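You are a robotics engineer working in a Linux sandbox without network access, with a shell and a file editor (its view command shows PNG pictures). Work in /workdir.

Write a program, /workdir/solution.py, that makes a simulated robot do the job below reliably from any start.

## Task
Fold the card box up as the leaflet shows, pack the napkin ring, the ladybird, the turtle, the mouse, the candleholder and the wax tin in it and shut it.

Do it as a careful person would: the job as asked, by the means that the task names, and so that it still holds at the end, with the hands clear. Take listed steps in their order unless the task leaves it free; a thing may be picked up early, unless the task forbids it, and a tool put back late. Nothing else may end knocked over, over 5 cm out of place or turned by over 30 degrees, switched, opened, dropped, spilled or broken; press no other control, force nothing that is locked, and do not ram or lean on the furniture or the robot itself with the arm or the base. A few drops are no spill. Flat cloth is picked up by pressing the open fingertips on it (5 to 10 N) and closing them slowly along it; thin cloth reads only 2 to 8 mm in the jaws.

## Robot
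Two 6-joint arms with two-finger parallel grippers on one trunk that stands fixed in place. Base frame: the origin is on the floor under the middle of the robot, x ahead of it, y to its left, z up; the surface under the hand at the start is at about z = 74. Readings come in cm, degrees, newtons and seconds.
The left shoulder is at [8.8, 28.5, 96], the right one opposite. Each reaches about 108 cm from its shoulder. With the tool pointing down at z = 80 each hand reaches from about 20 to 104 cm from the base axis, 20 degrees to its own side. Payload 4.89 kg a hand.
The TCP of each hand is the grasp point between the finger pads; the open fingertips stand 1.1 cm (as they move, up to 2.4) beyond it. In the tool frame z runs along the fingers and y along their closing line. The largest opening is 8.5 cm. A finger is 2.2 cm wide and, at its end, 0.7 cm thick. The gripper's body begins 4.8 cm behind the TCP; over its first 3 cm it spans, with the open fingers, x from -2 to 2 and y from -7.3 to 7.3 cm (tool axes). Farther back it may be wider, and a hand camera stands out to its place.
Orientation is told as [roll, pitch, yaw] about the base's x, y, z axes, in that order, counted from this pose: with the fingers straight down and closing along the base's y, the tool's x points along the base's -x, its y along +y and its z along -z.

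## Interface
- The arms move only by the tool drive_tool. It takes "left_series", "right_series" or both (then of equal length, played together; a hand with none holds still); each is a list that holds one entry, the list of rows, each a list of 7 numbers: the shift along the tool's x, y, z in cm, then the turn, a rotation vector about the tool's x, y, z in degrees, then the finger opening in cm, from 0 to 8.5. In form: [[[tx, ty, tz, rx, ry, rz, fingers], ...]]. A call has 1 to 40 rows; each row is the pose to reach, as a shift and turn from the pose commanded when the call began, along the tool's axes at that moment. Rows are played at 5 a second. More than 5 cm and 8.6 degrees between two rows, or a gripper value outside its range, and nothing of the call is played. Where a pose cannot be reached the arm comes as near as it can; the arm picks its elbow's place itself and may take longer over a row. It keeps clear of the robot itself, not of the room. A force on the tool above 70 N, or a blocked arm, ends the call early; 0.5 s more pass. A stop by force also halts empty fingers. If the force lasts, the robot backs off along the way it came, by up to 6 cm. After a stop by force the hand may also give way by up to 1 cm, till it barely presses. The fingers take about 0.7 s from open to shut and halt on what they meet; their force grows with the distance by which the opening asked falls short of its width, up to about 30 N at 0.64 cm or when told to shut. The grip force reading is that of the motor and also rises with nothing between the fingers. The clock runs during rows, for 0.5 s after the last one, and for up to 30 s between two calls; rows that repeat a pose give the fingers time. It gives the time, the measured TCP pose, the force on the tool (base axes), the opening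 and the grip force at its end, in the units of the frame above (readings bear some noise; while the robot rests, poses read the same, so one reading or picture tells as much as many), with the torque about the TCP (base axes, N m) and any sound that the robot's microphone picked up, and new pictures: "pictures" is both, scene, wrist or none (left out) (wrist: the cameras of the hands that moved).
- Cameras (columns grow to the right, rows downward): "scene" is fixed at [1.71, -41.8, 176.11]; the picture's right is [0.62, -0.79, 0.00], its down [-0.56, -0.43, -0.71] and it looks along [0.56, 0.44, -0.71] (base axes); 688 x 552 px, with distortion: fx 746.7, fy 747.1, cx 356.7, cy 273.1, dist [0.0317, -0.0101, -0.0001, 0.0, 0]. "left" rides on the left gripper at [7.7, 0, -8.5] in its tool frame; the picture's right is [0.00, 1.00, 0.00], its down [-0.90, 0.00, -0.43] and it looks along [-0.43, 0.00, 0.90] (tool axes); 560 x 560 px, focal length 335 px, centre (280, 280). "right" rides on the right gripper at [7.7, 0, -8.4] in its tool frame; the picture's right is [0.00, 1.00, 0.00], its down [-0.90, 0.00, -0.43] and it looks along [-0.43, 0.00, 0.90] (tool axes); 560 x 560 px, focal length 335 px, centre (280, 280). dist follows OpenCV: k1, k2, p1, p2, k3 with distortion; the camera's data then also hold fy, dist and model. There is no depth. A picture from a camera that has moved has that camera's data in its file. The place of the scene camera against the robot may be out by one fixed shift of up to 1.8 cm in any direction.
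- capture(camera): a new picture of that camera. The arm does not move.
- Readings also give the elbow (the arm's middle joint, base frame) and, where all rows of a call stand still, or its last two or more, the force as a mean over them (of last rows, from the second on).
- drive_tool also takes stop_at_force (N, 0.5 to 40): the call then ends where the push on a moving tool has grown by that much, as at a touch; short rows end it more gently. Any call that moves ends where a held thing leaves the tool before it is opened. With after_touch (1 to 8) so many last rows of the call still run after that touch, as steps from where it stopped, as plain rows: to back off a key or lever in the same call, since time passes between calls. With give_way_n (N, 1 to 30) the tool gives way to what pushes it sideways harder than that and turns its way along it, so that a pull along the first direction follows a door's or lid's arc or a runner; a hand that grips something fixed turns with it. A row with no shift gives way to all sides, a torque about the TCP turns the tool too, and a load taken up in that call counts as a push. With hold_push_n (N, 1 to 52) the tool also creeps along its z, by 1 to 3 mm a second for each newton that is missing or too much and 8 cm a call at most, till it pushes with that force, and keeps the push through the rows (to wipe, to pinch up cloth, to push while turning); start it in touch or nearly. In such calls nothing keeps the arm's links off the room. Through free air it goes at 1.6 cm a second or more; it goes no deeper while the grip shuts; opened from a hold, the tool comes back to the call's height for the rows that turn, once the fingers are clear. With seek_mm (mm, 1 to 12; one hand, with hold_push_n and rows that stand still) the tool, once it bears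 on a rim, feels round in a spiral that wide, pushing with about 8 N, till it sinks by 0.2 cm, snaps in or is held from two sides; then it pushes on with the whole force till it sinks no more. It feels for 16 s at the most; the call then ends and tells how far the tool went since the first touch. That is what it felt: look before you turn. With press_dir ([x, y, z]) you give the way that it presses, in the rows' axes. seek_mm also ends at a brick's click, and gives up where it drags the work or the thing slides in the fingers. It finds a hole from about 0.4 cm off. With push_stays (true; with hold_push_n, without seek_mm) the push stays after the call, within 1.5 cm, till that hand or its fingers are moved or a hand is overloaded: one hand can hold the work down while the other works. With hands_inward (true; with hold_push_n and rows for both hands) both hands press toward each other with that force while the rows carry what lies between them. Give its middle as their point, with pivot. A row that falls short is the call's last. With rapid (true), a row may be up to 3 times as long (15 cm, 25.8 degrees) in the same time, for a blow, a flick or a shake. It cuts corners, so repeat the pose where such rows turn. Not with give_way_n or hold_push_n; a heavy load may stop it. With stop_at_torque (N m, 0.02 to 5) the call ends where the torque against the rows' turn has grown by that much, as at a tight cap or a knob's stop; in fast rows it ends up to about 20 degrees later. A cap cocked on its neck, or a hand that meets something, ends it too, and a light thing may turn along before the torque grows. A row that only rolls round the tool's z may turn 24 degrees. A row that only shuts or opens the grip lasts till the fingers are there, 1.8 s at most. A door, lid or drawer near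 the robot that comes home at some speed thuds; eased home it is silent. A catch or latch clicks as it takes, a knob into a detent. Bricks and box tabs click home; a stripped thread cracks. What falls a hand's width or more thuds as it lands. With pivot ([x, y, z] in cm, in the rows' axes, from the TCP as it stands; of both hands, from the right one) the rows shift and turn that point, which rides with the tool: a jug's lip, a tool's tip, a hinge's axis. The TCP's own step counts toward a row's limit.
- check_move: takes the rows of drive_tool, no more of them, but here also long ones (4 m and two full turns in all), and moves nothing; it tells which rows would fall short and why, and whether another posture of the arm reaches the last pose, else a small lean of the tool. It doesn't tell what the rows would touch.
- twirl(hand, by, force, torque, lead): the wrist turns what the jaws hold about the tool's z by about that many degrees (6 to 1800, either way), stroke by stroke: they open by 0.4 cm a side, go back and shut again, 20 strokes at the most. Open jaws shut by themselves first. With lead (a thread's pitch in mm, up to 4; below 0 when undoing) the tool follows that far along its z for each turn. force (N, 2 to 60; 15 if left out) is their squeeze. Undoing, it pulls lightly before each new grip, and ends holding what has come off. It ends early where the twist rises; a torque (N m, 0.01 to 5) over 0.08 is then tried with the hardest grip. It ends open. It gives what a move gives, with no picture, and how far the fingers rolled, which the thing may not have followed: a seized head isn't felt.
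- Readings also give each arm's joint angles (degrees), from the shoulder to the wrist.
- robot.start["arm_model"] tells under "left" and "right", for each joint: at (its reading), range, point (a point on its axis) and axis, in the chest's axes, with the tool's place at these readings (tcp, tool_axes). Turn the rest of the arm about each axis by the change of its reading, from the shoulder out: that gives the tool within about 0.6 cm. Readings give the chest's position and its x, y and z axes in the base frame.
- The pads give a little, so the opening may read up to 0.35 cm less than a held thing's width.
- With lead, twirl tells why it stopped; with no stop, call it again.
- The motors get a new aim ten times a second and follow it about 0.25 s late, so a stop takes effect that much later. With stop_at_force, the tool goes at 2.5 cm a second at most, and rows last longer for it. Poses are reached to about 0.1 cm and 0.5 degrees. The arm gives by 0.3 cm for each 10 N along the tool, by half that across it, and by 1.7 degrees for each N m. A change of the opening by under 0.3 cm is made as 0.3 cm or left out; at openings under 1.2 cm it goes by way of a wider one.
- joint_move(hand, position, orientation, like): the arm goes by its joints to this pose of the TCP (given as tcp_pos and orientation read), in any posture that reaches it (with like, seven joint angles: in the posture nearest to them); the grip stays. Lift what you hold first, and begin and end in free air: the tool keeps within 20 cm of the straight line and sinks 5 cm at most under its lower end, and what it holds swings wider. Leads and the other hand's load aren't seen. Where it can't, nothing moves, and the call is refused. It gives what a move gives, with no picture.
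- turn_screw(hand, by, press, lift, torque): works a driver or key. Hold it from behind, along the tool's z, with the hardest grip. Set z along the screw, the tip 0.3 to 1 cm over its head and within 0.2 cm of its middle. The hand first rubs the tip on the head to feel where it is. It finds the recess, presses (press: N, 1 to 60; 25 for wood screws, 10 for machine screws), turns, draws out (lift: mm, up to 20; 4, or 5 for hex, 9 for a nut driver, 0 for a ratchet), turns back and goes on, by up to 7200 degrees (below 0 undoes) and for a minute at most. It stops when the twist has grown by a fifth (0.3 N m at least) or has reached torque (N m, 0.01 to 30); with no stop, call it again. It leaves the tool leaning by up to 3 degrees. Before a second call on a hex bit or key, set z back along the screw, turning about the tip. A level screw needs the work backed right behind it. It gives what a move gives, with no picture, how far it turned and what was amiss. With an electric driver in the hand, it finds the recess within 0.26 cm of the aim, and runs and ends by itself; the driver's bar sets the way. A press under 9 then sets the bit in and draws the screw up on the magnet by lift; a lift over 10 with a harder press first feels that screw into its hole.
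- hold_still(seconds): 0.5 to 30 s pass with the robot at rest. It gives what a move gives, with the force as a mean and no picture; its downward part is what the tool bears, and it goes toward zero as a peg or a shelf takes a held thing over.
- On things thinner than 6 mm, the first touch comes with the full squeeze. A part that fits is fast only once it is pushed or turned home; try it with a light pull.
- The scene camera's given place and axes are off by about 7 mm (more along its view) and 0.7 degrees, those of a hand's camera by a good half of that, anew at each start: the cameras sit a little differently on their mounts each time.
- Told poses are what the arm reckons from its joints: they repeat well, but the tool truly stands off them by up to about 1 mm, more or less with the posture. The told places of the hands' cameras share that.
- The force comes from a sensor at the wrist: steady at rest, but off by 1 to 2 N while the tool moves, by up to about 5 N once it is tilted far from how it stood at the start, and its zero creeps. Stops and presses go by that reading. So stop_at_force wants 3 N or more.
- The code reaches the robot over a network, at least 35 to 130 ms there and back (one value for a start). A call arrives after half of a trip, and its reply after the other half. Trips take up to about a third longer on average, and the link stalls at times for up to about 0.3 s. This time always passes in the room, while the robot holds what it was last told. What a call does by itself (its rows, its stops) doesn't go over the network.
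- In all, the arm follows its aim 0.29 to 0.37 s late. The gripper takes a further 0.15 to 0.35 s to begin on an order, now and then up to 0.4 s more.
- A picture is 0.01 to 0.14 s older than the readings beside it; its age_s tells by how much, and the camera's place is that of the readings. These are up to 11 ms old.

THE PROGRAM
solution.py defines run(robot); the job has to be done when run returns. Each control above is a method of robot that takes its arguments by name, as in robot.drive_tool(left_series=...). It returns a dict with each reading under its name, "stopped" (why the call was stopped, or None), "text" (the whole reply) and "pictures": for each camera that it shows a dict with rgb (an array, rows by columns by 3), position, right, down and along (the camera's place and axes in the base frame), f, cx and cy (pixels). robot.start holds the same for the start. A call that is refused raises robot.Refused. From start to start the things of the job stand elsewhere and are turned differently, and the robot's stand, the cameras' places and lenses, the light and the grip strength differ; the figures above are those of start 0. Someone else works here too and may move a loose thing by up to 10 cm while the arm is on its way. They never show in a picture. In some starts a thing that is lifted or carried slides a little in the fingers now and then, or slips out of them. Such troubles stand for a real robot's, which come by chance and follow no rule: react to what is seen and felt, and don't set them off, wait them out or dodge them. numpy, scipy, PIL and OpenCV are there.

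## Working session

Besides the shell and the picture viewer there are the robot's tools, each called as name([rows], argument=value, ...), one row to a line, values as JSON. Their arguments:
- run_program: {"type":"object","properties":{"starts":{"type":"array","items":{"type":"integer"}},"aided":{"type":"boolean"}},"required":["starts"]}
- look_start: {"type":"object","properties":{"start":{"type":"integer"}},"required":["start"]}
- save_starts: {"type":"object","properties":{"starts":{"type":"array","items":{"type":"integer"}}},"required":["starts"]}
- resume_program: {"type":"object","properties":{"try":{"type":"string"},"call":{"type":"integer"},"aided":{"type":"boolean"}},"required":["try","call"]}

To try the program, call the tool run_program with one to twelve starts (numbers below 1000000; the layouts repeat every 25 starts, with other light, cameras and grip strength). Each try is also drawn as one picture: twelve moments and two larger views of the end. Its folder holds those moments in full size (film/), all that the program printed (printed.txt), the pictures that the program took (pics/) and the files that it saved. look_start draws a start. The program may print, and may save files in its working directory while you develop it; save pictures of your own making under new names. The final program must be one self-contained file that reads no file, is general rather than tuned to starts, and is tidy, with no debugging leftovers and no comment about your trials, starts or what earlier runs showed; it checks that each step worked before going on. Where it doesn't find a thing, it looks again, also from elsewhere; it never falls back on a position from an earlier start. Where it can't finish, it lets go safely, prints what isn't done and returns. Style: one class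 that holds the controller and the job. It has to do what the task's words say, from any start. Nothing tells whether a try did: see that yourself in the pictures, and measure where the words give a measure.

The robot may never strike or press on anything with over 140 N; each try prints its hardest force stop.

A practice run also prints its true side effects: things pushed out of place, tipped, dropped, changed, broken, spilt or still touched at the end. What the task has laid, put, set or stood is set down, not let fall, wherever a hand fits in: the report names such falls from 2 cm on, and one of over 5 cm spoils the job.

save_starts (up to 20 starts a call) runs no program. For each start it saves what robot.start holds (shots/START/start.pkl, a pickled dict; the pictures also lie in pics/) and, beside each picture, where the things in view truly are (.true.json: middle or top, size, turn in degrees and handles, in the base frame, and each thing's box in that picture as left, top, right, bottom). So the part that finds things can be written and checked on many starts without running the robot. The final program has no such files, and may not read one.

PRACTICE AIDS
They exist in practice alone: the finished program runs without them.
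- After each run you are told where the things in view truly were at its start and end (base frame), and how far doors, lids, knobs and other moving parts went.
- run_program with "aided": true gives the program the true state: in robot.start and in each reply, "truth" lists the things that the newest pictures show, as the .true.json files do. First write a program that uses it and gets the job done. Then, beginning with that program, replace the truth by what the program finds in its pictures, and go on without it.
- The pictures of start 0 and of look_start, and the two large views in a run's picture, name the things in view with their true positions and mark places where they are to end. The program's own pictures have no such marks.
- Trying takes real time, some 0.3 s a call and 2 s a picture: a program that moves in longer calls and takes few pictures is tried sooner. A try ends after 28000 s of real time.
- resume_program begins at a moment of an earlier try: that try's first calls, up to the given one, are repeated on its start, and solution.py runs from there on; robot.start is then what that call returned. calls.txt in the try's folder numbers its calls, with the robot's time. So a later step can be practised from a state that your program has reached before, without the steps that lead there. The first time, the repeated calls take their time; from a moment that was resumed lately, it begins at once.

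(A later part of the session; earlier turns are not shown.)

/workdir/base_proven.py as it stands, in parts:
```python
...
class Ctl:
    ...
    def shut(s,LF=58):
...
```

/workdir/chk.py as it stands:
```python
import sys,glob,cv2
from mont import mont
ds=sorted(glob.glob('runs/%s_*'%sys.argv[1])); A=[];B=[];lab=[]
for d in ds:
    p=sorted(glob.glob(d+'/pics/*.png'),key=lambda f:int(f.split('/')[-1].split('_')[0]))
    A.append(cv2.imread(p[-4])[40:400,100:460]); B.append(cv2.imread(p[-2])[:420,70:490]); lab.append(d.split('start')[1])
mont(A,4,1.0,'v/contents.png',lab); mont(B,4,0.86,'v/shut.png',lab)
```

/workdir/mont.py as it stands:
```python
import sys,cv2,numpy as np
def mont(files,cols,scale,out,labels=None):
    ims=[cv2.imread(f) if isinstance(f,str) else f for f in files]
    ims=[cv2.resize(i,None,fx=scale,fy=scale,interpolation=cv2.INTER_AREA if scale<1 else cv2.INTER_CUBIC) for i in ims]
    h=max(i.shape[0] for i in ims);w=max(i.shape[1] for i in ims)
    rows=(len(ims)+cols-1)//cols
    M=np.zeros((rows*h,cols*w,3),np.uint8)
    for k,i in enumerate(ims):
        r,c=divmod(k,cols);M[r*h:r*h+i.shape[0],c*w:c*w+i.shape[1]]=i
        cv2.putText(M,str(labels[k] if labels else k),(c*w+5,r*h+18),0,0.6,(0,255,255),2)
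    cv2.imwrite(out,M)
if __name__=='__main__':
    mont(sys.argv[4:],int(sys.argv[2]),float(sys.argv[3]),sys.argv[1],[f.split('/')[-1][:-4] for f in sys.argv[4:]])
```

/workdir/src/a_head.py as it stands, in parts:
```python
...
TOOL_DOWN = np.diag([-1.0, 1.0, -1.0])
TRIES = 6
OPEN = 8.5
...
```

View /workdir/v/both.png

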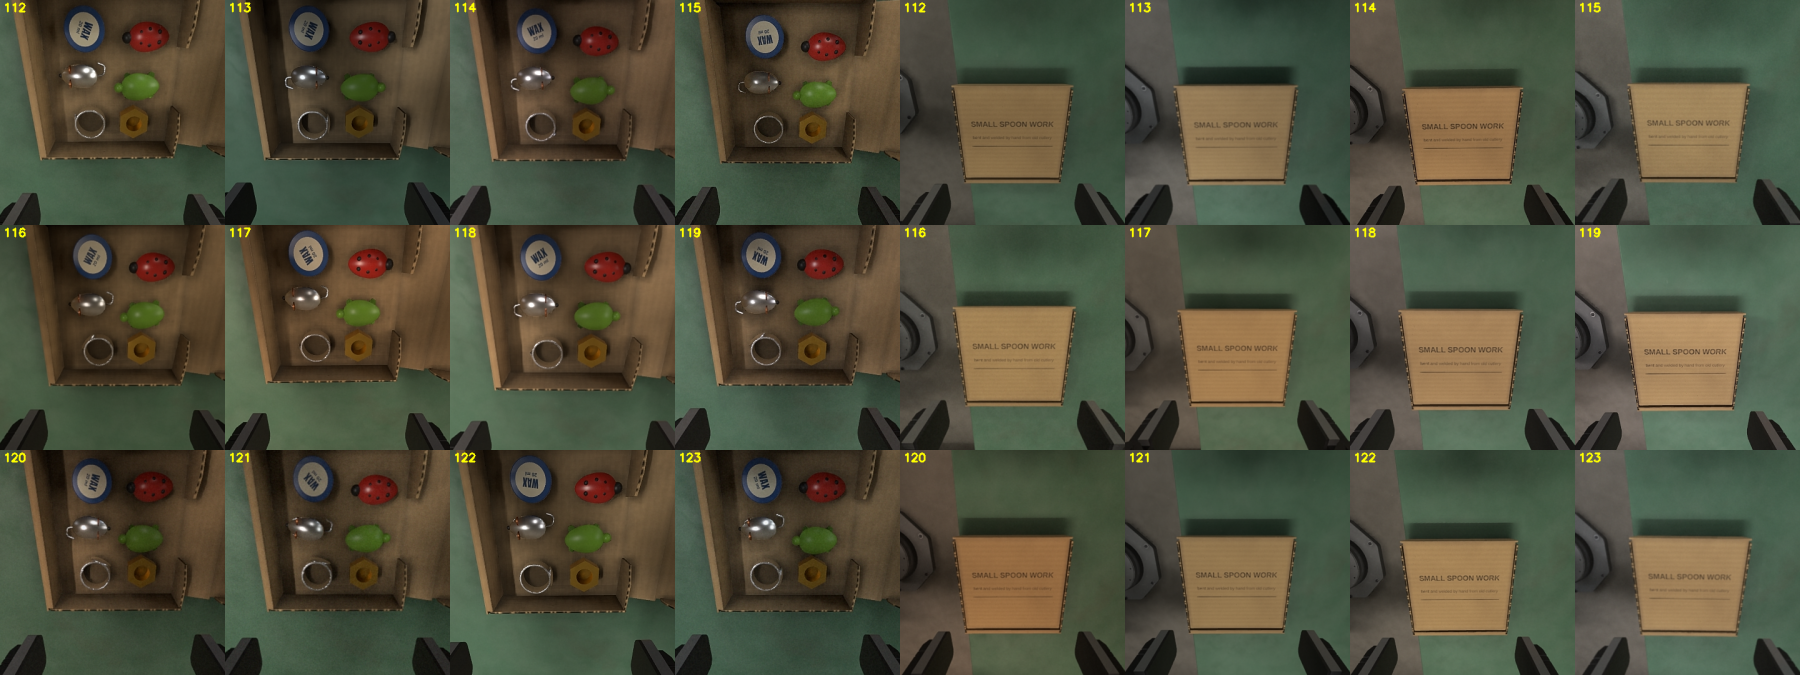

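run_program(starts=[5024,7311,1000,2001,3002,4003,5004,6005,7006,8007,9008,10009], aided=false)

```text
start 5024: the program ran to its end; ended at 1069 s after 494 calls; force stops 0; side effects: none; picture: runs/068_start5024/film.png
truly, at the start (base frame, cm): card box middle [80.1, 13.8, 74.1], turned 8.0 degrees; napkin ring middle [103.4, -26.9, 75.0], turned 62.0 degrees; card box inside top [80.1, 14.0, 74.3], turned 8.0 degrees; ladybird middle [93.7, -13.5, 74.9], turned 6.0 degrees; turtle middle [86.2, -25.2, 74.9], turned -88.0 degrees; mouse middle [82.8, -16.1, 75.0], turned -162.0 degrees; candleholder middle [71.5, -14.2, 75.0], turned 167.0 degrees; wax tin middle [73.0, -26.2, 74.9], turned -142.0 degrees; card box left back ear middle [67.1, 23.1, 74.1], turned to 0.0 degrees (shut 90.0, open 0.0); card box left side middle [68.6, 12.2, 74.1], turned to 0.0 degrees (shut 90.0, open 0.0); card box left lid wing middle [66.5, 34.0, 74.1], turned to 0.0 degrees (shut 90.0, open 0.0); card box back wall middle [78.5, 24.8, 74.1], turned to -0.0 degrees (shut 90.0, open 0.0); card box left front ear middle [70.2, 1.0, 74.1], turned to -0.0 degrees (shut 90.0, open 0.0); tray middle [79.0, -39.5, 75.2], turned -90.0 degrees; card box lid middle [77.0, 35.2, 74.1], turned to 0.0 degrees (shut 90.0, open 0.0); card box front wall middle [81.6, 2.8, 74.1], turned to -0.0 degrees (shut 90.0, open 0.0)
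truly, at the end (base frame, cm): tray middle [79.0, -39.5, 75.2], turned -90.0 degrees; card box wall top middle [74.1, 1.5, 79.0], turned to 82.5 degrees (shut 90.0, open 0.0)
truly, parts that move: card box left back ear turns from 90 (shut) to 0 (open) degrees: 0 at the start, -71.3 to 159.7 on the way, 89.4 at the end; card box left side turns from 90 (shut) to 0 (open) degrees: 0 at the start, 0 to 158.6 on the way, 89.9 at the end; card box left lid wing turns from 90 (shut) to 0 (open) degrees: 0 at the start, 0 to 157.9 on the way, 91.3 at the end; card box back wall turns from 90 (shut) to 0 (open) degrees: -0 at the start, -0.2 to 90.6 on the way, 87.3 at the end; card box left front ear turns from 90 (shut) to 0 (open) degrees: -0 at the start, -71.3 to 156.1 on the way, 89.6 at the end; card box lid turns from 90 (shut) to 0 (open) degrees: 0 at the start, -0.5 to 92.5 on the way, 92.5 at the end; card box front wall turns from 90 (shut) to 0 (open) degrees: -0 at the start, -0.1 to 90.5 on the way, 89.4 at the end; card box right back ear turns from 90 (shut) to 0 (open) degrees: 0 at the start, -68.3 to 151.6 on the way, 89.4 at the end
Trying to pack the wax tin: stopped in row 32 (right hand): the held thing left the tool; the commanded pose is now the measured one.
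The box is packed and shut.

start 7311: the program ran to its end; ended at 1005 s after 450 calls; force stops 0; side effects: none; picture: runs/068_start7311/film.png
truly, at the start (base frame, cm): card box middle [79.3, 1.0, 74.1], turned -15.0 degrees; napkin ring middle [90.7, -37.5, 75.0], turned -153.0 degrees; card box inside top [79.3, 1.2, 74.3], turned -15.0 degrees; ladybird middle [102.0, -22.3, 74.9], turned -14.0 degrees; turtle middle [99.5, -31.1, 74.9], turned 175.0 degrees; mouse middle [77.9, -33.5, 75.0], turned -77.0 degrees; candleholder middle [93.0, -21.2, 75.0], turned -26.0 degrees; wax tin middle [84.0, -23.3, 74.9], turned -82.0 degrees; card box left side middle [68.1, 4.1, 74.1], turned to 0.0 degrees (shut 90.0, open 0.0); card box left back ear middle [71.0, 14.7, 74.1], turned to 0.0 degrees (shut 90.0, open 0.0); card box left front ear middle [65.2, -6.8, 74.1], turned to -0.0 degrees (shut 90.0, open 0.0); tray middle [79.0, -44.5, 75.2], turned -90.0 degrees; card box back wall middle [82.2, 11.7, 74.1], turned to -0.0 degrees (shut 90.0, open 0.0); card box front wall middle [76.4, -9.7, 74.1], turned to -0.0 degrees (shut 90.0, open 0.0); card box left lid wing middle [74.8, 25.0, 74.1], turned to 0.0 degrees (shut 90.0, open 0.0); card box wall top middle [75.7, -12.3, 74.1], turned to -0.0 degrees (shut 90.0, open 0.0)
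truly, at the end (base frame, cm): tray middle [79.0, -44.5, 75.2], turned -90.0 degrees; card box wall top middle [73.6, 1.6, 79.0], turned to 82.7 degrees (shut 90.0, open 0.0)
truly, parts that move: card box left side turns from 90 (shut) to 0 (open) degrees: 0 at the start, 0 to 158.2 on the way, 90.2 at the end; card box left back ear turns from 90 (shut) to 0 (open) degrees: 0 at the start, -69.8 to 162.2 on the way, 89.4 at the end; card box left front ear turns from 90 (shut) to 0 (open) degrees: -0 at the start, -69.9 to 157.3 on the way, 89.6 at the end; card box back wall turns from 90 (shut) to 0 (open) degrees: -0 at the start, -0.2 to 90.6 on the way, 87.3 at the end; card box front wall turns from 90 (shut) to 0 (open) degrees: -0 at the start, -0.1 to 90.6 on the way, 89.4 at the end; card box left lid wing turns from 90 (shut) to 0 (open) degrees: 0 at the start, 0 to 158.5 on the way, 91.8 at the end; card box wall top turns from 90 (shut) to 0 (open) degrees: -0 at the start, -0.1 to 98 on the way, 82.7 at the end; card box inner wall turns from 90 (shut) to 0 (open) degrees: 0 at the start, 0 to 108.8 on the way, 96.4 at the end
The box is packed and shut.

start 1000: the program ran to its end; ended at 1147 s after 526 calls; force stops 0; side effects: none; picture: runs/068_start1000/film.png
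truly, at the start (base frame, cm): card box middle [83.7, 30.4, 74.1], turned 18.0 degrees; napkin ring middle [65.7, 8.3, 75.0], turned 157.0 degrees; card box inside top [83.7, 30.6, 74.3], turned 18.0 degrees; ladybird middle [99.0, -4.1, 74.9], turned 5.0 degrees; turtle middle [71.8, -3.1, 74.9], turned 63.0 degrees; mouse middle [88.8, -19.3, 75.0], turned -171.0 degrees; candleholder middle [63.7, -16.0, 75.0], turned -150.0 degrees; wax tin middle [64.2, -3.3, 74.9], turned 175.0 degrees; card box left side middle [72.7, 26.8, 74.1], turned to 0.0 degrees (shut 90.0, open 0.0); card box left back ear middle [69.3, 37.3, 74.1], turned to 0.0 degrees (shut 90.0, open 0.0); card box left front ear middle [76.2, 16.1, 74.1], turned to -0.0 degrees (shut 90.0, open 0.0); card box left lid wing middle [66.8, 48.0, 74.1], turned to 0.0 degrees (shut 90.0, open 0.0); tray middle [74.0, -24.5, 75.2], turned -90.0 degrees; card box back wall middle [80.3, 40.9, 74.1], turned to -0.0 degrees (shut 90.0, open 0.0); card box front wall middle [87.1, 19.9, 74.1], turned to -0.0 degrees (shut 90.0, open 0.0); card box wall top middle [88.0, 17.3, 74.1], turned to -0.0 degrees (shut 90.0, open 0.0)
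truly, at the end (base frame, cm): tray middle [74.0, -24.5, 75.2], turned -90.0 degrees; card box back wall middle [69.1, 21.7, 76.6], turned to 87.4 degrees (shut 90.0, open 0.0)
truly, parts that move: card box left side turns from 90 (shut) to 0 (open) degrees: 0 at the start, 0 to 159.2 on the way, 89.9 at the end; card box left back ear turns from 90 (shut) to 0 (open) degrees: 0 at the start, -73.1 to 158.6 on the way, 89.4 at the end; card box left front ear turns from 90 (shut) to 0 (open) degrees: -0 at the start, -73.1 to 155.1 on the way, 89.6 at the end; card box left lid wing turns from 90 (shut) to 0 (open) degrees: 0 at the start, 0 to 159.6 on the way, 92 at the end; card box back wall turns from 90 (shut) to 0 (open) degrees: -0 at the start, -0.2 to 90.5 on the way, 87.4 at the end; card box front wall turns from 90 (shut) to 0 (open) degrees: -0 at the start, -0.1 to 90.5 on the way, 89.4 at the end; card box wall top turns from 90 (shut) to 0 (open) degrees: -0 at the start, -0.3 to 98.5 on the way, 83.5 at the end; card box inner wall turns from 90 (shut) to 0 (open) degrees: 0 at the start, 0 to 108.9 on the way, 95.6 at the end
Trying to stand the near side up: stopped in row 6 (right hand): the held thing left the tool; the commanded pose is now the measured one.
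Trying to stand the near side up: the napkin ring is not properly in the fingers.
The box is packed and shut.

start 2001: the program ran to its end; ended at 1003 s after 459 calls; force stops 0; side effects: none; picture: runs/068_start2001/film.png
truly, at the start (base frame, cm): card box middle [79.7, 4.7, 74.1], turned -25.0 degrees; napkin ring middle [79.5, -23.4, 75.0], turned 107.0 degrees; card box inside top [79.8, 4.9, 74.3], turned -25.0 degrees; ladybird middle [65.8, -19.0, 74.9], turned 178.0 degrees; turtle middle [88.8, -23.0, 74.9], turned 168.0 degrees; mouse middle [61.5, -25.9, 75.0], turned 140.0 degrees; candleholder middle [82.1, -33.8, 75.0], turned -10.0 degrees; wax tin middle [72.1, -34.3, 74.9], turned 76.0 degrees; card box left front ear middle [64.5, -0.6, 74.1], turned to -0.0 degrees (shut 90.0, open 0.0); card box left side middle [69.2, 9.6, 74.1], turned to 0.0 degrees (shut 90.0, open 0.0); card box left back ear middle [73.9, 19.6, 74.1], turned to 0.0 degrees (shut 90.0, open 0.0); card box front wall middle [75.1, -5.3, 74.1], turned to -0.0 degrees (shut 90.0, open 0.0); card box wall top middle [73.9, -7.8, 74.1], turned to -0.0 degrees (shut 90.0, open 0.0); card box inner wall middle [72.8, -10.2, 74.1], turned to 0.0 degrees (shut 90.0, open 0.0); tray middle [74.0, -44.5, 75.2], turned -90.0 degrees; card box back wall middle [84.4, 14.8, 74.1], turned to -0.0 degrees (shut 90.0, open 0.0)
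truly, at the end (base frame, cm): card box middle [69.5, 10.0, 74.1], turned 0.0 degrees; tray middle [74.0, -44.5, 75.2], turned -90.0 degrees; card box wall top middle [69.5, 1.7, 79.0], turned to 83.5 degrees (shut 90.0, open 0.0); card box back wall middle [69.6, 18.8, 76.6], turned to 87.3 degrees (shut 90.0, open 0.0); card box front wall middle [69.5, 1.3, 76.6], turned to 89.4 degrees (shut 90.0, open 0.0)
truly, parts that move: card box left front ear turns from 90 (shut) to 0 (open) degrees: -0 at the start, -71 to 156.6 on the way, 89.6 at the end; card box left side turns from 90 (shut) to 0 (open) degrees: 0 at the start, 0 to 158.5 on the way, 89.8 at the end; card box left back ear turns from 90 (shut) to 0 (open) degrees: 0 at the start, -71 to 153.8 on the way, 89.4 at the end; card box front wall turns from 90 (shut) to 0 (open) degrees: -0 at the start, -0.1 to 90.5 on the way, 89.4 at the end; card box wall top turns from 90 (shut) to 0 (open) degrees: -0 at the start, -0.1 to 97.8 on the way, 83.5 at the end; card box inner wall turns from 90 (shut) to 0 (open) degrees: 0 at the start, 0 to 108.7 on the way, 95.6 at the end; card box back wall turns from 90 (shut) to 0 (open) degrees: -0 at the start, -0.2 to 90.5 on the way, 87.3 at the end; card box left lid wing turns from 90 (shut) to 0 (open) degrees: 0 at the start, 0 to 160.2 on the way, 92.5 at the end
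Trying to pack the mouse: the mouse is not properly in the fingers.
The box is packed and shut.

start 3002: the program ran to its end; ended at 962 s after 448 calls; force stops 0; side effects: none; picture: runs/068_start3002/film.png
truly, at the start (base frame, cm): card box middle [80.5, 22.3, 74.1], turned 0.0 degrees; napkin ring middle [62.5, -16.6, 75.0], turned -166.0 degrees; card box inside top [80.5, 22.5, 74.3], turned 0.0 degrees; ladybird middle [86.3, -20.9, 74.9], turned 113.0 degrees; turtle middle [94.6, -19.6, 74.9], turned 41.0 degrees; mouse middle [88.0, -6.6, 75.0], turned -83.0 degrees; candleholder middle [98.0, -5.0, 75.0], turned -10.0 degrees; wax tin middle [78.8, -4.2, 74.9], turned 121.0 degrees; card box left side middle [69.0, 22.4, 74.1], turned to 0.0 degrees (shut 90.0, open 0.0); card box left back ear middle [69.1, 33.4, 74.1], turned to 0.0 degrees (shut 90.0, open 0.0); card box left front ear middle [68.9, 11.2, 74.1], turned to -0.0 degrees (shut 90.0, open 0.0); card box back wall middle [80.6, 33.4, 74.1], turned to -0.0 degrees (shut 90.0, open 0.0); card box left lid wing middle [70.1, 44.3, 74.1], turned to 0.0 degrees (shut 90.0, open 0.0); card box front wall middle [80.5, 11.2, 74.1], turned to -0.0 degrees (shut 90.0, open 0.0); card box wall top middle [80.4, 8.5, 74.1], turned to -0.0 degrees (shut 90.0, open 0.0); card box lid middle [80.7, 43.9, 74.1], turned to 0.0 degrees (shut 90.0, open 0.0)
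truly, at the end (base frame, cm): tray middle [74.0, -29.5, 75.2], turned -90.0 degrees; card box back wall middle [69.1, 19.5, 76.6], turned to 87.3 degrees (shut 90.0, open 0.0); card box wall top middle [69.2, 2.4, 79.0], turned to 82.2 degrees (shut 90.0, open 0.0)
truly, parts that move: card box left side turns from 90 (shut) to 0 (open) degrees: 0 at the start, 0 to 158.8 on the way, 90 at the end; card box left back ear turns from 90 (shut) to 0 (open) degrees: 0 at the start, -71.7 to 162.3 on the way, 89.4 at the end; card box left front ear turns from 90 (shut) to 0 (open) degrees: -0 at the start, -71.7 to 157.4 on the way, 89.6 at the end; card box back wall turns from 90 (shut) to 0 (open) degrees: -0 at the start, -0.2 to 90.6 on the way, 87.3 at the end; card box left lid wing turns from 90 (shut) to 0 (open) degrees: 0 at the start, 0 to 157.8 on the way, 91.4 at the end; card box front wall turns from 90 (shut) to 0 (open) degrees: -0 at the start, -0.1 to 90.6 on the way, 89.4 at the end; card box wall top turns from 90 (shut) to 0 (open) degrees: -0 at the start, -0.3 to 98.5 on the way, 82.2 at the end; card box lid turns from 90 (shut) to 0 (open) degrees: 0 at the start, -0.3 to 92.6 on the way, 92.6 at the end
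The box is packed and shut.

start 4003: the program ran to its end; ended at 899 s after 415 calls; force stops 0; side effects: none; picture: runs/068_start4003/film.png
truly, at the start (base frame, cm): card box middle [75.4, 12.0, 74.1], turned -6.0 degrees; napkin ring middle [67.6, -28.9, 75.0], turned 23.0 degrees; card box inside top [75.4, 12.2, 74.3], turned -6.0 degrees; ladybird middle [64.8, -10.8, 74.9], turned -47.0 degrees; turtle middle [84.8, -27.3, 74.9], turned -127.0 degrees; mouse middle [85.8, -11.8, 75.0], turned 107.0 degrees; candleholder middle [74.7, -22.1, 75.0], turned 144.0 degrees; wax tin middle [73.9, -13.2, 74.9], turned -23.0 degrees; card box left back ear middle [65.0, 24.1, 74.1], turned to 0.0 degrees (shut 90.0, open 0.0); card box left side middle [63.9, 13.2, 74.1], turned to 0.0 degrees (shut 90.0, open 0.0); card box back wall middle [76.4, 23.1, 74.1], turned to -0.0 degrees (shut 90.0, open 0.0); card box left lid wing middle [67.0, 34.9, 74.1], turned to 0.0 degrees (shut 90.0, open 0.0); card box lid middle [77.5, 33.6, 74.1], turned to 0.0 degrees (shut 90.0, open 0.0); tray middle [74.0, -39.5, 75.2], turned -90.0 degrees; card box left front ear middle [62.8, 2.0, 74.1], turned to -0.0 degrees (shut 90.0, open 0.0); card box right back ear middle [87.9, 21.9, 74.1], turned to 0.0 degrees (shut 90.0, open 0.0)
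truly, at the end (base frame, cm): tray middle [74.0, -39.5, 75.2], turned -90.0 degrees; card box back wall middle [69.1, 23.3, 76.6], turned to 87.4 degrees (shut 90.0, open 0.0)
truly, parts that move: card box left back ear turns from 90 (shut) to 0 (open) degrees: 0 at the start, -71.5 to 159.7 on the way, 89.4 at the end; card box left side turns from 90 (shut) to 0 (open) degrees: 0 at the start, 0 to 158.7 on the way, 89.9 at the end; card box back wall turns from 90 (shut) to 0 (open) degrees: -0 at the start, -0.2 to 90.5 on the way, 87.4 at the end; card box left lid wing turns from 90 (shut) to 0 (open) degrees: 0 at the start, 0 to 157.9 on the way, 91 at the end; card box lid turns from 90 (shut) to 0 (open) degrees: 0 at the start, -0.2 to 92.7 on the way, 92.7 at the end; card box left front ear turns from 90 (shut) to 0 (open) degrees: -0 at the start, -71.6 to 156 on the way, 89.6 at the end; card box right back ear turns from 90 (shut) to 0 (open) degrees: 0 at the start, -66.8 to 156.5 on the way, 89.4 at the end; card box right lid wing turns from 90 (shut) to 0 (open) degrees: 0 at the start, 0 to 157.2 on the way, 90.5 at the end
The box is packed and shut.

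start 5004: the program ran to its end; ended at 996 s after 451 calls; force stops 0; side effects: none; picture: runs/068_start5004/film.png
truly, at the start (base frame, cm): card box middle [78.3, 2.2, 74.1], turned 27.0 degrees; napkin ring middle [84.6, -28.7, 75.0], turned 150.0 degrees; card box inside top [78.2, 2.4, 74.3], turned 27.0 degrees; ladybird middle [63.5, -27.0, 74.9], turned -180.0 degrees; turtle middle [64.9, -19.4, 74.9], turned 33.0 degrees; mouse middle [98.0, -22.0, 75.0], turned -124.0 degrees; candleholder middle [72.7, -27.4, 75.0], turned 31.0 degrees; wax tin middle [85.6, -40.0, 74.9], turned 178.0 degrees; card box lid middle [68.4, 21.5, 74.1], turned to 0.0 degrees (shut 90.0, open 0.0); card box left lid wing middle [58.9, 16.9, 74.1], turned to 0.0 degrees (shut 90.0, open 0.0); card box back wall middle [73.2, 12.1, 74.1], turned to -0.0 degrees (shut 90.0, open 0.0); card box left back ear middle [63.0, 6.7, 74.1], turned to 0.0 degrees (shut 90.0, open 0.0); card box lid flap middle [63.8, 30.4, 74.1], turned to 0.0 degrees (shut 90.0, open 0.0); card box right lid wing middle [77.6, 26.6, 74.1], turned to 0.0 degrees (shut 90.0, open 0.0); card box right back ear middle [83.5, 17.3, 74.1], turned to 0.0 degrees (shut 90.0, open 0.0); card box left side middle [68.0, -3.1, 74.1], turned to 0.0 degrees (shut 90.0, open 0.0)
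truly, at the end (base frame, cm): tray middle [74.0, -44.5, 75.2], turned -90.0 degrees; card box wall top middle [69.2, 1.1, 79.0], turned to 83.3 degrees (shut 90.0, open 0.0); card box front wall middle [69.2, 0.7, 76.6], turned to 89.4 degrees (shut 90.0, open 0.0); card box inner wall middle [69.2, 1.4, 76.7], turned to 95.8 degrees (shut 90.0, open 0.0); card box lid flap middle [69.2, 1.9, 77.0], turned to 87.0 degrees (shut 90.0, open 0.0); card box back wall middle [68.8, 18.2, 76.6], turned to 87.3 degrees (shut 90.0, open 0.0)
truly, parts that move: card box lid turns from 90 (shut) to 0 (open) degrees: 0 at the start, -0.4 to 92.6 on the way, 92.6 at the end; card box left lid wing turns from 90 (shut) to 0 (open) degrees: 0 at the start, 0 to 158.9 on the way, 91.9 at the end; card box back wall turns from 90 (shut) to 0 (open) degrees: -0 at the start, -0.2 to 90.5 on the way, 87.3 at the end; card box left back ear turns from 90 (shut) to 0 (open) degrees: 0 at the start, -70.8 to 157.6 on the way, 89.4 at the end; card box lid flap turns from 90 (shut) to 0 (open) degrees: 0 at the start, -0.1 to 102.3 on the way, 87 at the end; card box right lid wing turns from 90 (shut) to 0 (open) degrees: 0 at the start, 0 to 158 on the way, 91.4 at the end; card box right back ear turns from 90 (shut) to 0 (open) degrees: 0 at the start, -66.2 to 152.3 on the way, 89.4 at the end; card box left side turns from 90 (shut) to 0 (open) degrees: 0 at the start, 0 to 158.5 on the way, 89.9 at the end
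The box is packed and shut.

start 6005: the program ran to its end; ended at 1016 s after 481 calls; force stops 0; side effects: none; picture: runs/068_start6005/film.png
truly, at the start (base frame, cm): card box middle [80.0, 23.5, 74.1], turned -12.0 degrees; napkin ring middle [93.0, -9.9, 75.0], turned 135.0 degrees; card box inside top [80.0, 23.7, 74.3], turned -12.0 degrees; ladybird middle [89.5, -1.9, 74.9], turned 158.0 degrees; turtle middle [96.9, 0.9, 74.9], turned -90.0 degrees; mouse middle [65.2, -7.9, 75.0], turned 25.0 degrees; candleholder middle [75.8, -8.8, 75.0], turned -146.0 degrees; wax tin middle [84.1, -13.9, 74.9], turned -166.0 degrees; card box left side middle [68.7, 25.9, 74.1], turned to 0.0 degrees (shut 90.0, open 0.0); card box left back ear middle [71.0, 36.7, 74.1], turned to 0.0 degrees (shut 90.0, open 0.0); card box left front ear middle [66.4, 14.9, 74.1], turned to -0.0 degrees (shut 90.0, open 0.0); card box left lid wing middle [74.2, 47.2, 74.1], turned to 0.0 degrees (shut 90.0, open 0.0); tray middle [74.0, -24.5, 75.2], turned -90.0 degrees; card box back wall middle [82.3, 34.4, 74.1], turned to -0.0 degrees (shut 90.0, open 0.0); card box front wall middle [77.7, 12.7, 74.1], turned to -0.0 degrees (shut 90.0, open 0.0); card box lid middle [84.5, 44.7, 74.1], turned to 0.0 degrees (shut 90.0, open 0.0)
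truly, at the end (base frame, cm): tray middle [74.0, -24.5, 75.2], turned -90.0 degrees; card box wall top middle [69.0, 1.6, 79.0], turned to 84.1 degrees (shut 90.0, open 0.0); card box back wall middle [69.0, 18.7, 76.6], turned to 87.3 degrees (shut 90.0, open 0.0); card box front wall middle [69.0, 1.3, 76.6], turned to 89.4 degrees (shut 90.0, open 0.0)
truly, parts that move: card box left side turns from 90 (shut) to 0 (open) degrees: 0 at the start, -0.1 to 159.1 on the way, 89.9 at the end; card box left back ear turns from 90 (shut) to 0 (open) degrees: 0 at the start, -72.6 to 156 on the way, 89.4 at the end; card box left front ear turns from 90 (shut) to 0 (open) degrees: -0 at the start, -72.7 to 156.5 on the way, 89.6 at the end; card box left lid wing turns from 90 (shut) to 0 (open) degrees: 0 at the start, 0 to 158.3 on the way, 91.2 at the end; card box back wall turns from 90 (shut) to 0 (open) degrees: -0 at the start, -0.2 to 90.5 on the way, 87.3 at the end; card box front wall turns from 90 (shut) to 0 (open) degrees: -0 at the start, -0.1 to 90.5 on the way, 89.4 at the end; card box lid turns from 90 (shut) to 0 (open) degrees: 0 at the start, -0.4 to 92.6 on the way, 92.6 at the end; card box right side turns from 90 (shut) to 0 (open) degrees: 0 at the start, 0 to 156.7 on the way, 90.1 at the end
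The box is packed and shut.

start 7006: the program ran to its end; ended at 1024 s after 453 calls; force stops 0; side effects: none; picture: runs/068_start7006/film.png
truly, at the start (base frame, cm): card box middle [76.0, 8.2, 74.1], turned -33.0 degrees; napkin ring middle [86.4, -30.4, 75.0], turned 167.0 degrees; card box inside top [76.1, 8.4, 74.3], turned -33.0 degrees; ladybird middle [73.4, -29.0, 74.9], turned -148.0 degrees; turtle middle [79.3, -16.9, 74.9], turned -32.0 degrees; mouse middle [66.8, -19.3, 75.0], turned -38.0 degrees; candleholder middle [87.4, -19.8, 75.0], turned -2.0 degrees; wax tin middle [97.0, -23.5, 74.9], turned 81.0 degrees; card box left side middle [66.4, 14.6, 74.1], turned to 0.0 degrees (shut 90.0, open 0.0); card box left front ear middle [60.2, 5.2, 74.1], turned to -0.0 degrees (shut 90.0, open 0.0); card box left back ear middle [72.5, 23.8, 74.1], turned to 0.0 degrees (shut 90.0, open 0.0); card box front wall middle [69.9, -1.0, 74.1], turned to -0.0 degrees (shut 90.0, open 0.0); card box wall top middle [68.4, -3.3, 74.1], turned to -0.0 degrees (shut 90.0, open 0.0); card box back wall middle [82.1, 17.5, 74.1], turned to -0.0 degrees (shut 90.0, open 0.0); card box inner wall middle [66.9, -5.5, 74.1], turned to 0.0 degrees (shut 90.0, open 0.0); tray middle [74.0, -44.5, 75.2], turned -90.0 degrees
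truly, at the end (base frame, cm): tray middle [74.0, -44.5, 75.2], turned -90.0 degrees; card box wall top middle [68.7, 1.7, 79.0], turned to 84.5 degrees (shut 90.0, open 0.0); card box back wall middle [68.9, 18.8, 76.6], turned to 87.4 degrees (shut 90.0, open 0.0); card box front wall middle [68.7, 1.4, 76.6], turned to 89.4 degrees (shut 90.0, open 0.0)
truly, parts that move: card box left side turns from 90 (shut) to 0 (open) degrees: 0 at the start, -0.1 to 158.6 on the way, 90.2 at the end; card box left front ear turns from 90 (shut) to 0 (open) degrees: -0 at the start, -71.2 to 154.9 on the way, 89.6 at the end; card box left back ear turns from 90 (shut) to 0 (open) degrees: 0 at the start, -71.2 to 157.8 on the way, 89.4 at the end; card box front wall turns from 90 (shut) to 0 (open) degrees: -0 at the start, -0.1 to 90.5 on the way, 89.4 at the end; card box wall top turns from 90 (shut) to 0 (open) degrees: -0 at the start, -0.1 to 98.2 on the way, 84.5 at the end; card box back wall turns from 90 (shut) to 0 (open) degrees: -0 at the start, -0.2 to 90.5 on the way, 87.4 at the end; card box inner wall turns from 90 (shut) to 0 (open) degrees: 0 at the start, 0 to 108.6 on the way, 94.6 at the end; card box left lid wing turns from 90 (shut) to 0 (open) degrees: 0 at the start, 0 to 160.6 on the way, 92.7 at the end
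The box is packed and shut.

start 8007: the program ran to its end; ended at 1057 s after 489 calls; force stops 0; side effects: none; picture: runs/068_start8007/film.png
truly, at the start (base frame, cm): card box middle [80.9, 9.5, 74.1], turned -1.0 degrees; napkin ring middle [73.3, -15.4, 75.0], turned 8.0 degrees; card box inside top [80.9, 9.6, 74.3], turned -1.0 degrees; ladybird middle [64.4, -9.2, 74.9], turned 125.0 degrees; turtle middle [96.8, -20.7, 74.9], turned -125.0 degrees; mouse middle [96.3, -9.6, 75.0], turned 128.0 degrees; candleholder middle [85.3, -22.2, 75.0], turned -90.0 degrees; wax tin middle [68.7, -28.6, 74.9], turned 85.0 degrees; card box left back ear middle [69.5, 20.7, 74.1], turned to 0.0 degrees (shut 90.0, open 0.0); card box left lid wing middle [70.6, 31.6, 74.1], turned to 0.0 degrees (shut 90.0, open 0.0); card box back wall middle [81.0, 20.5, 74.1], turned to -0.0 degrees (shut 90.0, open 0.0); card box left side middle [69.3, 9.6, 74.1], turned to 0.0 degrees (shut 90.0, open 0.0); card box lid middle [81.2, 31.1, 74.1], turned to 0.0 degrees (shut 90.0, open 0.0); card box lid flap middle [81.3, 41.2, 74.1], turned to 0.0 degrees (shut 90.0, open 0.0); tray middle [74.0, -39.5, 75.2], turned -90.0 degrees; card box left front ear middle [69.1, -1.6, 74.1], turned to -0.0 degrees (shut 90.0, open 0.0)
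truly, at the end (base frame, cm): card box middle [69.3, 15.7, 74.1], turned 0.0 degrees; tray middle [74.0, -39.5, 75.2], turned -90.0 degrees; card box back wall middle [69.3, 24.5, 76.6], turned to 87.3 degrees (shut 90.0, open 0.0)
truly, parts that move: card box left back ear turns from 90 (shut) to 0 (open) degrees: 0 at the start, -72.6 to 159.8 on the way, 89.4 at the end; card box left lid wing turns from 90 (shut) to 0 (open) degrees: 0 at the start, 0 to 157.7 on the way, 91 at the end; card box back wall turns from 90 (shut) to 0 (open) degrees: -0 at the start, -0.2 to 90.5 on the way, 87.3 at the end; card box left side turns from 90 (shut) to 0 (open) degrees: 0 at the start, -0.1 to 159.1 on the way, 89.8 at the end; card box lid turns from 90 (shut) to 0 (open) degrees: 0 at the start, -0.4 to 92.6 on the way, 92.6 at the end; card box lid flap turns from 90 (shut) to 0 (open) degrees: 0 at the start, -0.1 to 103.2 on the way, 87 at the end; card box left front ear turns from 90 (shut) to 0 (open) degrees: -0 at the start, -72.7 to 156.6 on the way, 89.6 at the end; card box inner wall turns from 90 (shut) to 0 (open) degrees: 0 at the start, 0 to 109.4 on the way, 94.7 at the end
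Trying to pack the ladybird: stopped in row 19 (right hand): the held thing left the tool; the commanded pose is now the measured one.
The box is packed and shut.

start 9008: the program ran to its end; ended at 1086 s after 512 calls; force stops 0; side effects: none; picture: runs/068_start9008/film.png
truly, at the start (base frame, cm): card box middle [76.4, 15.9, 74.1], turned 13.0 degrees; napkin ring middle [65.4, -31.5, 75.0], turned 14.0 degrees; card box inside top [76.3, 16.1, 74.3], turned 13.0 degrees; ladybird middle [78.7, -12.3, 74.9], turned -34.0 degrees; turtle middle [83.0, -20.5, 74.9], turned -39.0 degrees; mouse middle [89.1, -10.5, 75.0], turned -139.0 degrees; candleholder middle [65.9, -18.9, 75.0], turned 68.0 degrees; wax tin middle [92.6, -23.2, 74.9], turned -120.0 degrees; card box left back ear middle [62.7, 24.1, 74.1], turned to 0.0 degrees (shut 90.0, open 0.0); card box left side middle [65.1, 13.3, 74.1], turned to 0.0 degrees (shut 90.0, open 0.0); card box left lid wing middle [61.2, 35.0, 74.1], turned to 0.0 degrees (shut 90.0, open 0.0); tray middle [74.0, -39.5, 75.2], turned -90.0 degrees; card box back wall middle [73.9, 26.7, 74.1], turned to -0.0 degrees (shut 90.0, open 0.0); card box left front ear middle [67.6, 2.4, 74.1], turned to -0.0 degrees (shut 90.0, open 0.0); card box lid middle [71.6, 37.0, 74.1], turned to 0.0 degrees (shut 90.0, open 0.0); card box front wall middle [78.8, 5.1, 74.1], turned to -0.0 degrees (shut 90.0, open 0.0)
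truly, at the end (base frame, cm): tray middle [74.0, -39.5, 75.2], turned -90.0 degrees; card box back wall middle [70.0, 20.6, 76.6], turned to 87.3 degrees (shut 90.0, open 0.0)
truly, parts that move: card box left back ear turns from 90 (shut) to 0 (open) degrees: 0 at the start, -71.6 to 159.6 on the way, 89.4 at the end; card box left side turns from 90 (shut) to 0 (open) degrees: 0 at the start, 0 to 158.7 on the way, 89.8 at the end; card box left lid wing turns from 90 (shut) to 0 (open) degrees: 0 at the start, 0 to 158.3 on the way, 91.6 at the end; card box back wall turns from 90 (shut) to 0 (open) degrees: -0 at the start, -0.2 to 90.5 on the way, 87.3 at the end; card box left front ear turns from 90 (shut) to 0 (open) degrees: -0 at the start, -71.6 to 156.5 on the way, 89.6 at the end; card box lid turns from 90 (shut) to 0 (open) degrees: 0 at the start, -0.5 to 92.4 on the way, 92.4 at the end; card box front wall turns from 90 (shut) to 0 (open) degrees: -0 at the start, -0.1 to 90.5 on the way, 89.4 at the end; card box right back ear turns from 90 (shut) to 0 (open) degrees: 0 at the start, -68.8 to 157.1 on the way, 89.4 at the end
Trying to pack the candleholder: stopped in row 5 (right hand): the held thing left the tool; the commanded pose is now the measured one.
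Trying to pack the candleholder: stopped in row 11 (right hand): the held thing left the tool; the commanded pose is now the measured one.
Trying to pack the candleholder: stopped in row 9 (right hand): the held thing left the tool; the commanded pose is now the measured one.
Trying to pack the candleholder: the candleholder is not properly in the fingers.
The box is packed and shut.

start 10009: the program ran to its end; ended at 1206 s after 560 calls; force stops 0; side effects: none; picture: runs/068_start10009/film.png
truly, at the start (base frame, cm): card box middle [81.4, 22.5, 74.1], turned 49.0 degrees; napkin ring middle [64.3, 0.4, 75.0], turned 57.0 degrees; card box inside top [81.3, 22.7, 74.3], turned 49.0 degrees; ladybird middle [68.8, -18.0, 74.9], turned -57.0 degrees; turtle middle [85.3, -19.6, 74.9], turned -150.0 degrees; mouse middle [89.0, -10.5, 75.0], turned 83.0 degrees; candleholder middle [95.8, -4.1, 75.0], turned -172.0 degrees; wax tin middle [86.6, -28.7, 74.9], turned -74.0 degrees; card box left back ear middle [65.5, 21.2, 74.1], turned to 0.0 degrees (shut 90.0, open 0.0); card box left lid wing middle [58.0, 29.1, 74.1], turned to 0.0 degrees (shut 90.0, open 0.0); card box back wall middle [73.1, 29.9, 74.1], turned to -0.0 degrees (shut 90.0, open 0.0); card box left side middle [73.8, 13.9, 74.1], turned to 0.0 degrees (shut 90.0, open 0.0); card box lid middle [65.2, 36.9, 74.1], turned to -0.0 degrees (shut 90.0, open 0.0); tray middle [74.0, -34.5, 75.2], turned -90.0 degrees; card box lid flap middle [57.6, 43.5, 74.1], turned to 0.0 degrees (shut 90.0, open 0.0); card box right back ear middle [80.8, 38.5, 74.1], turned to 0.0 degrees (shut 90.0, open 0.0)
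truly, at the end (base frame, cm): tray middle [74.0, -34.5, 75.2], turned -90.0 degrees; card box back wall middle [69.1, 24.5, 76.6], turned to 87.4 degrees (shut 90.0, open 0.0)
truly, parts that move: card box left back ear turns from 90 (shut) to 0 (open) degrees: 0 at the start, -70.8 to 155.4 on the way, 89.4 at the end; card box left lid wing turns from 90 (shut) to 0 (open) degrees: 0 at the start, -0.1 to 159.7 on the way, 92.2 at the end; card box back wall turns from 90 (shut) to 0 (open) degrees: -0 at the start, -0.2 to 90.5 on the way, 87.4 at the end; card box left side turns from 90 (shut) to 0 (open) degrees: 0 at the start, 0 to 158.5 on the way, 89.8 at the end; card box lid turns from 90 (shut) to 0 (open) degrees: -0 at the start, -0.3 to 92.8 on the way, 92.8 at the end; card box lid flap turns from 90 (shut) to 0 (open) degrees: 0 at the start, 0 to 102.4 on the way, 86.8 at the end; card box right back ear turns from 90 (shut) to 0 (open) degrees: 0 at the start, -68.1 to 155.9 on the way, 89.4 at the end; card box right side turns from 90 (shut) to 0 (open) degrees: 0 at the start, 0 to 157.7 on the way, 90.3 at the end
Trying to pack the turtle: stopped in row 29 (right hand): the held thing left the tool; the commanded pose is now the measured one.
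Trying to pack the candleholder: stopped in row 16 (right hand): the held thing left the tool; the commanded pose is now the measured one.
Trying to pack the wax tin: stopped in row 22 (right hand): the held thing left the tool; the commanded pose is now the measured one.
The box is packed and shut.
```

```bash
cd /workdir; python3 chk.py 068; python3 -c "
import cv2,numpy as np
a=cv2.imread('v/contents.png');b=cv2.imread('v/shut.png')
cv2.imwrite('v/both.png',np.hstack([cv2.resize(a,(900,675),interpolation=cv2.INTER_AREA),cv2.resize(b,(900,675),interpolation=cv2.INTER_AREA)]))"; cat runs/06[78]_*/printed.txt | sed 's/Trying to [^:]*: //; s/stopped in row [0-9]* //; s/the [a-z ]* is not properly/X is not properly/' | sort | uniq -c; cmp solution.py runs/068_start1000/solution.py && echo same
```

```text
     11 (right hand): the held thing left the tool; the commanded pose is now the measured one.
     24 The box is packed and shut.
     10 X is not properly in the fingers.
      1 the flap slipped off the fingers.
      1 the front wall does not stay up (0 tabs heard).
same
```

View /workdir/v/both.png

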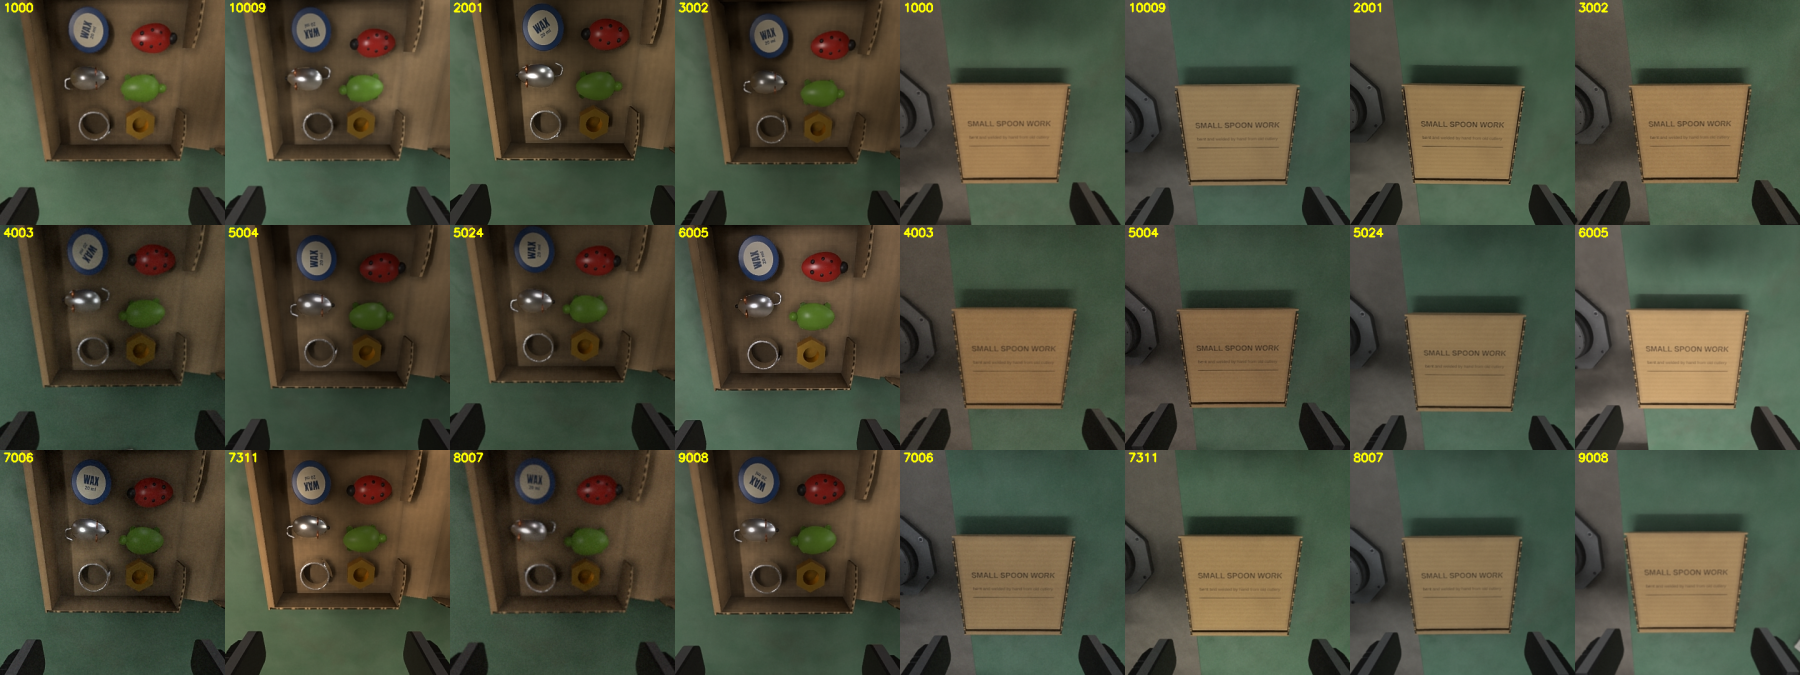

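```bash
cd /workdir && sed -i 's/^TRIES = 6$/TRIES = 9/' src/a_head.py && ./mk && diff final_067.py solution.py
```

```text
1400 solution.py
22c22
< TRIES = 6
---
> TRIES = 9
```

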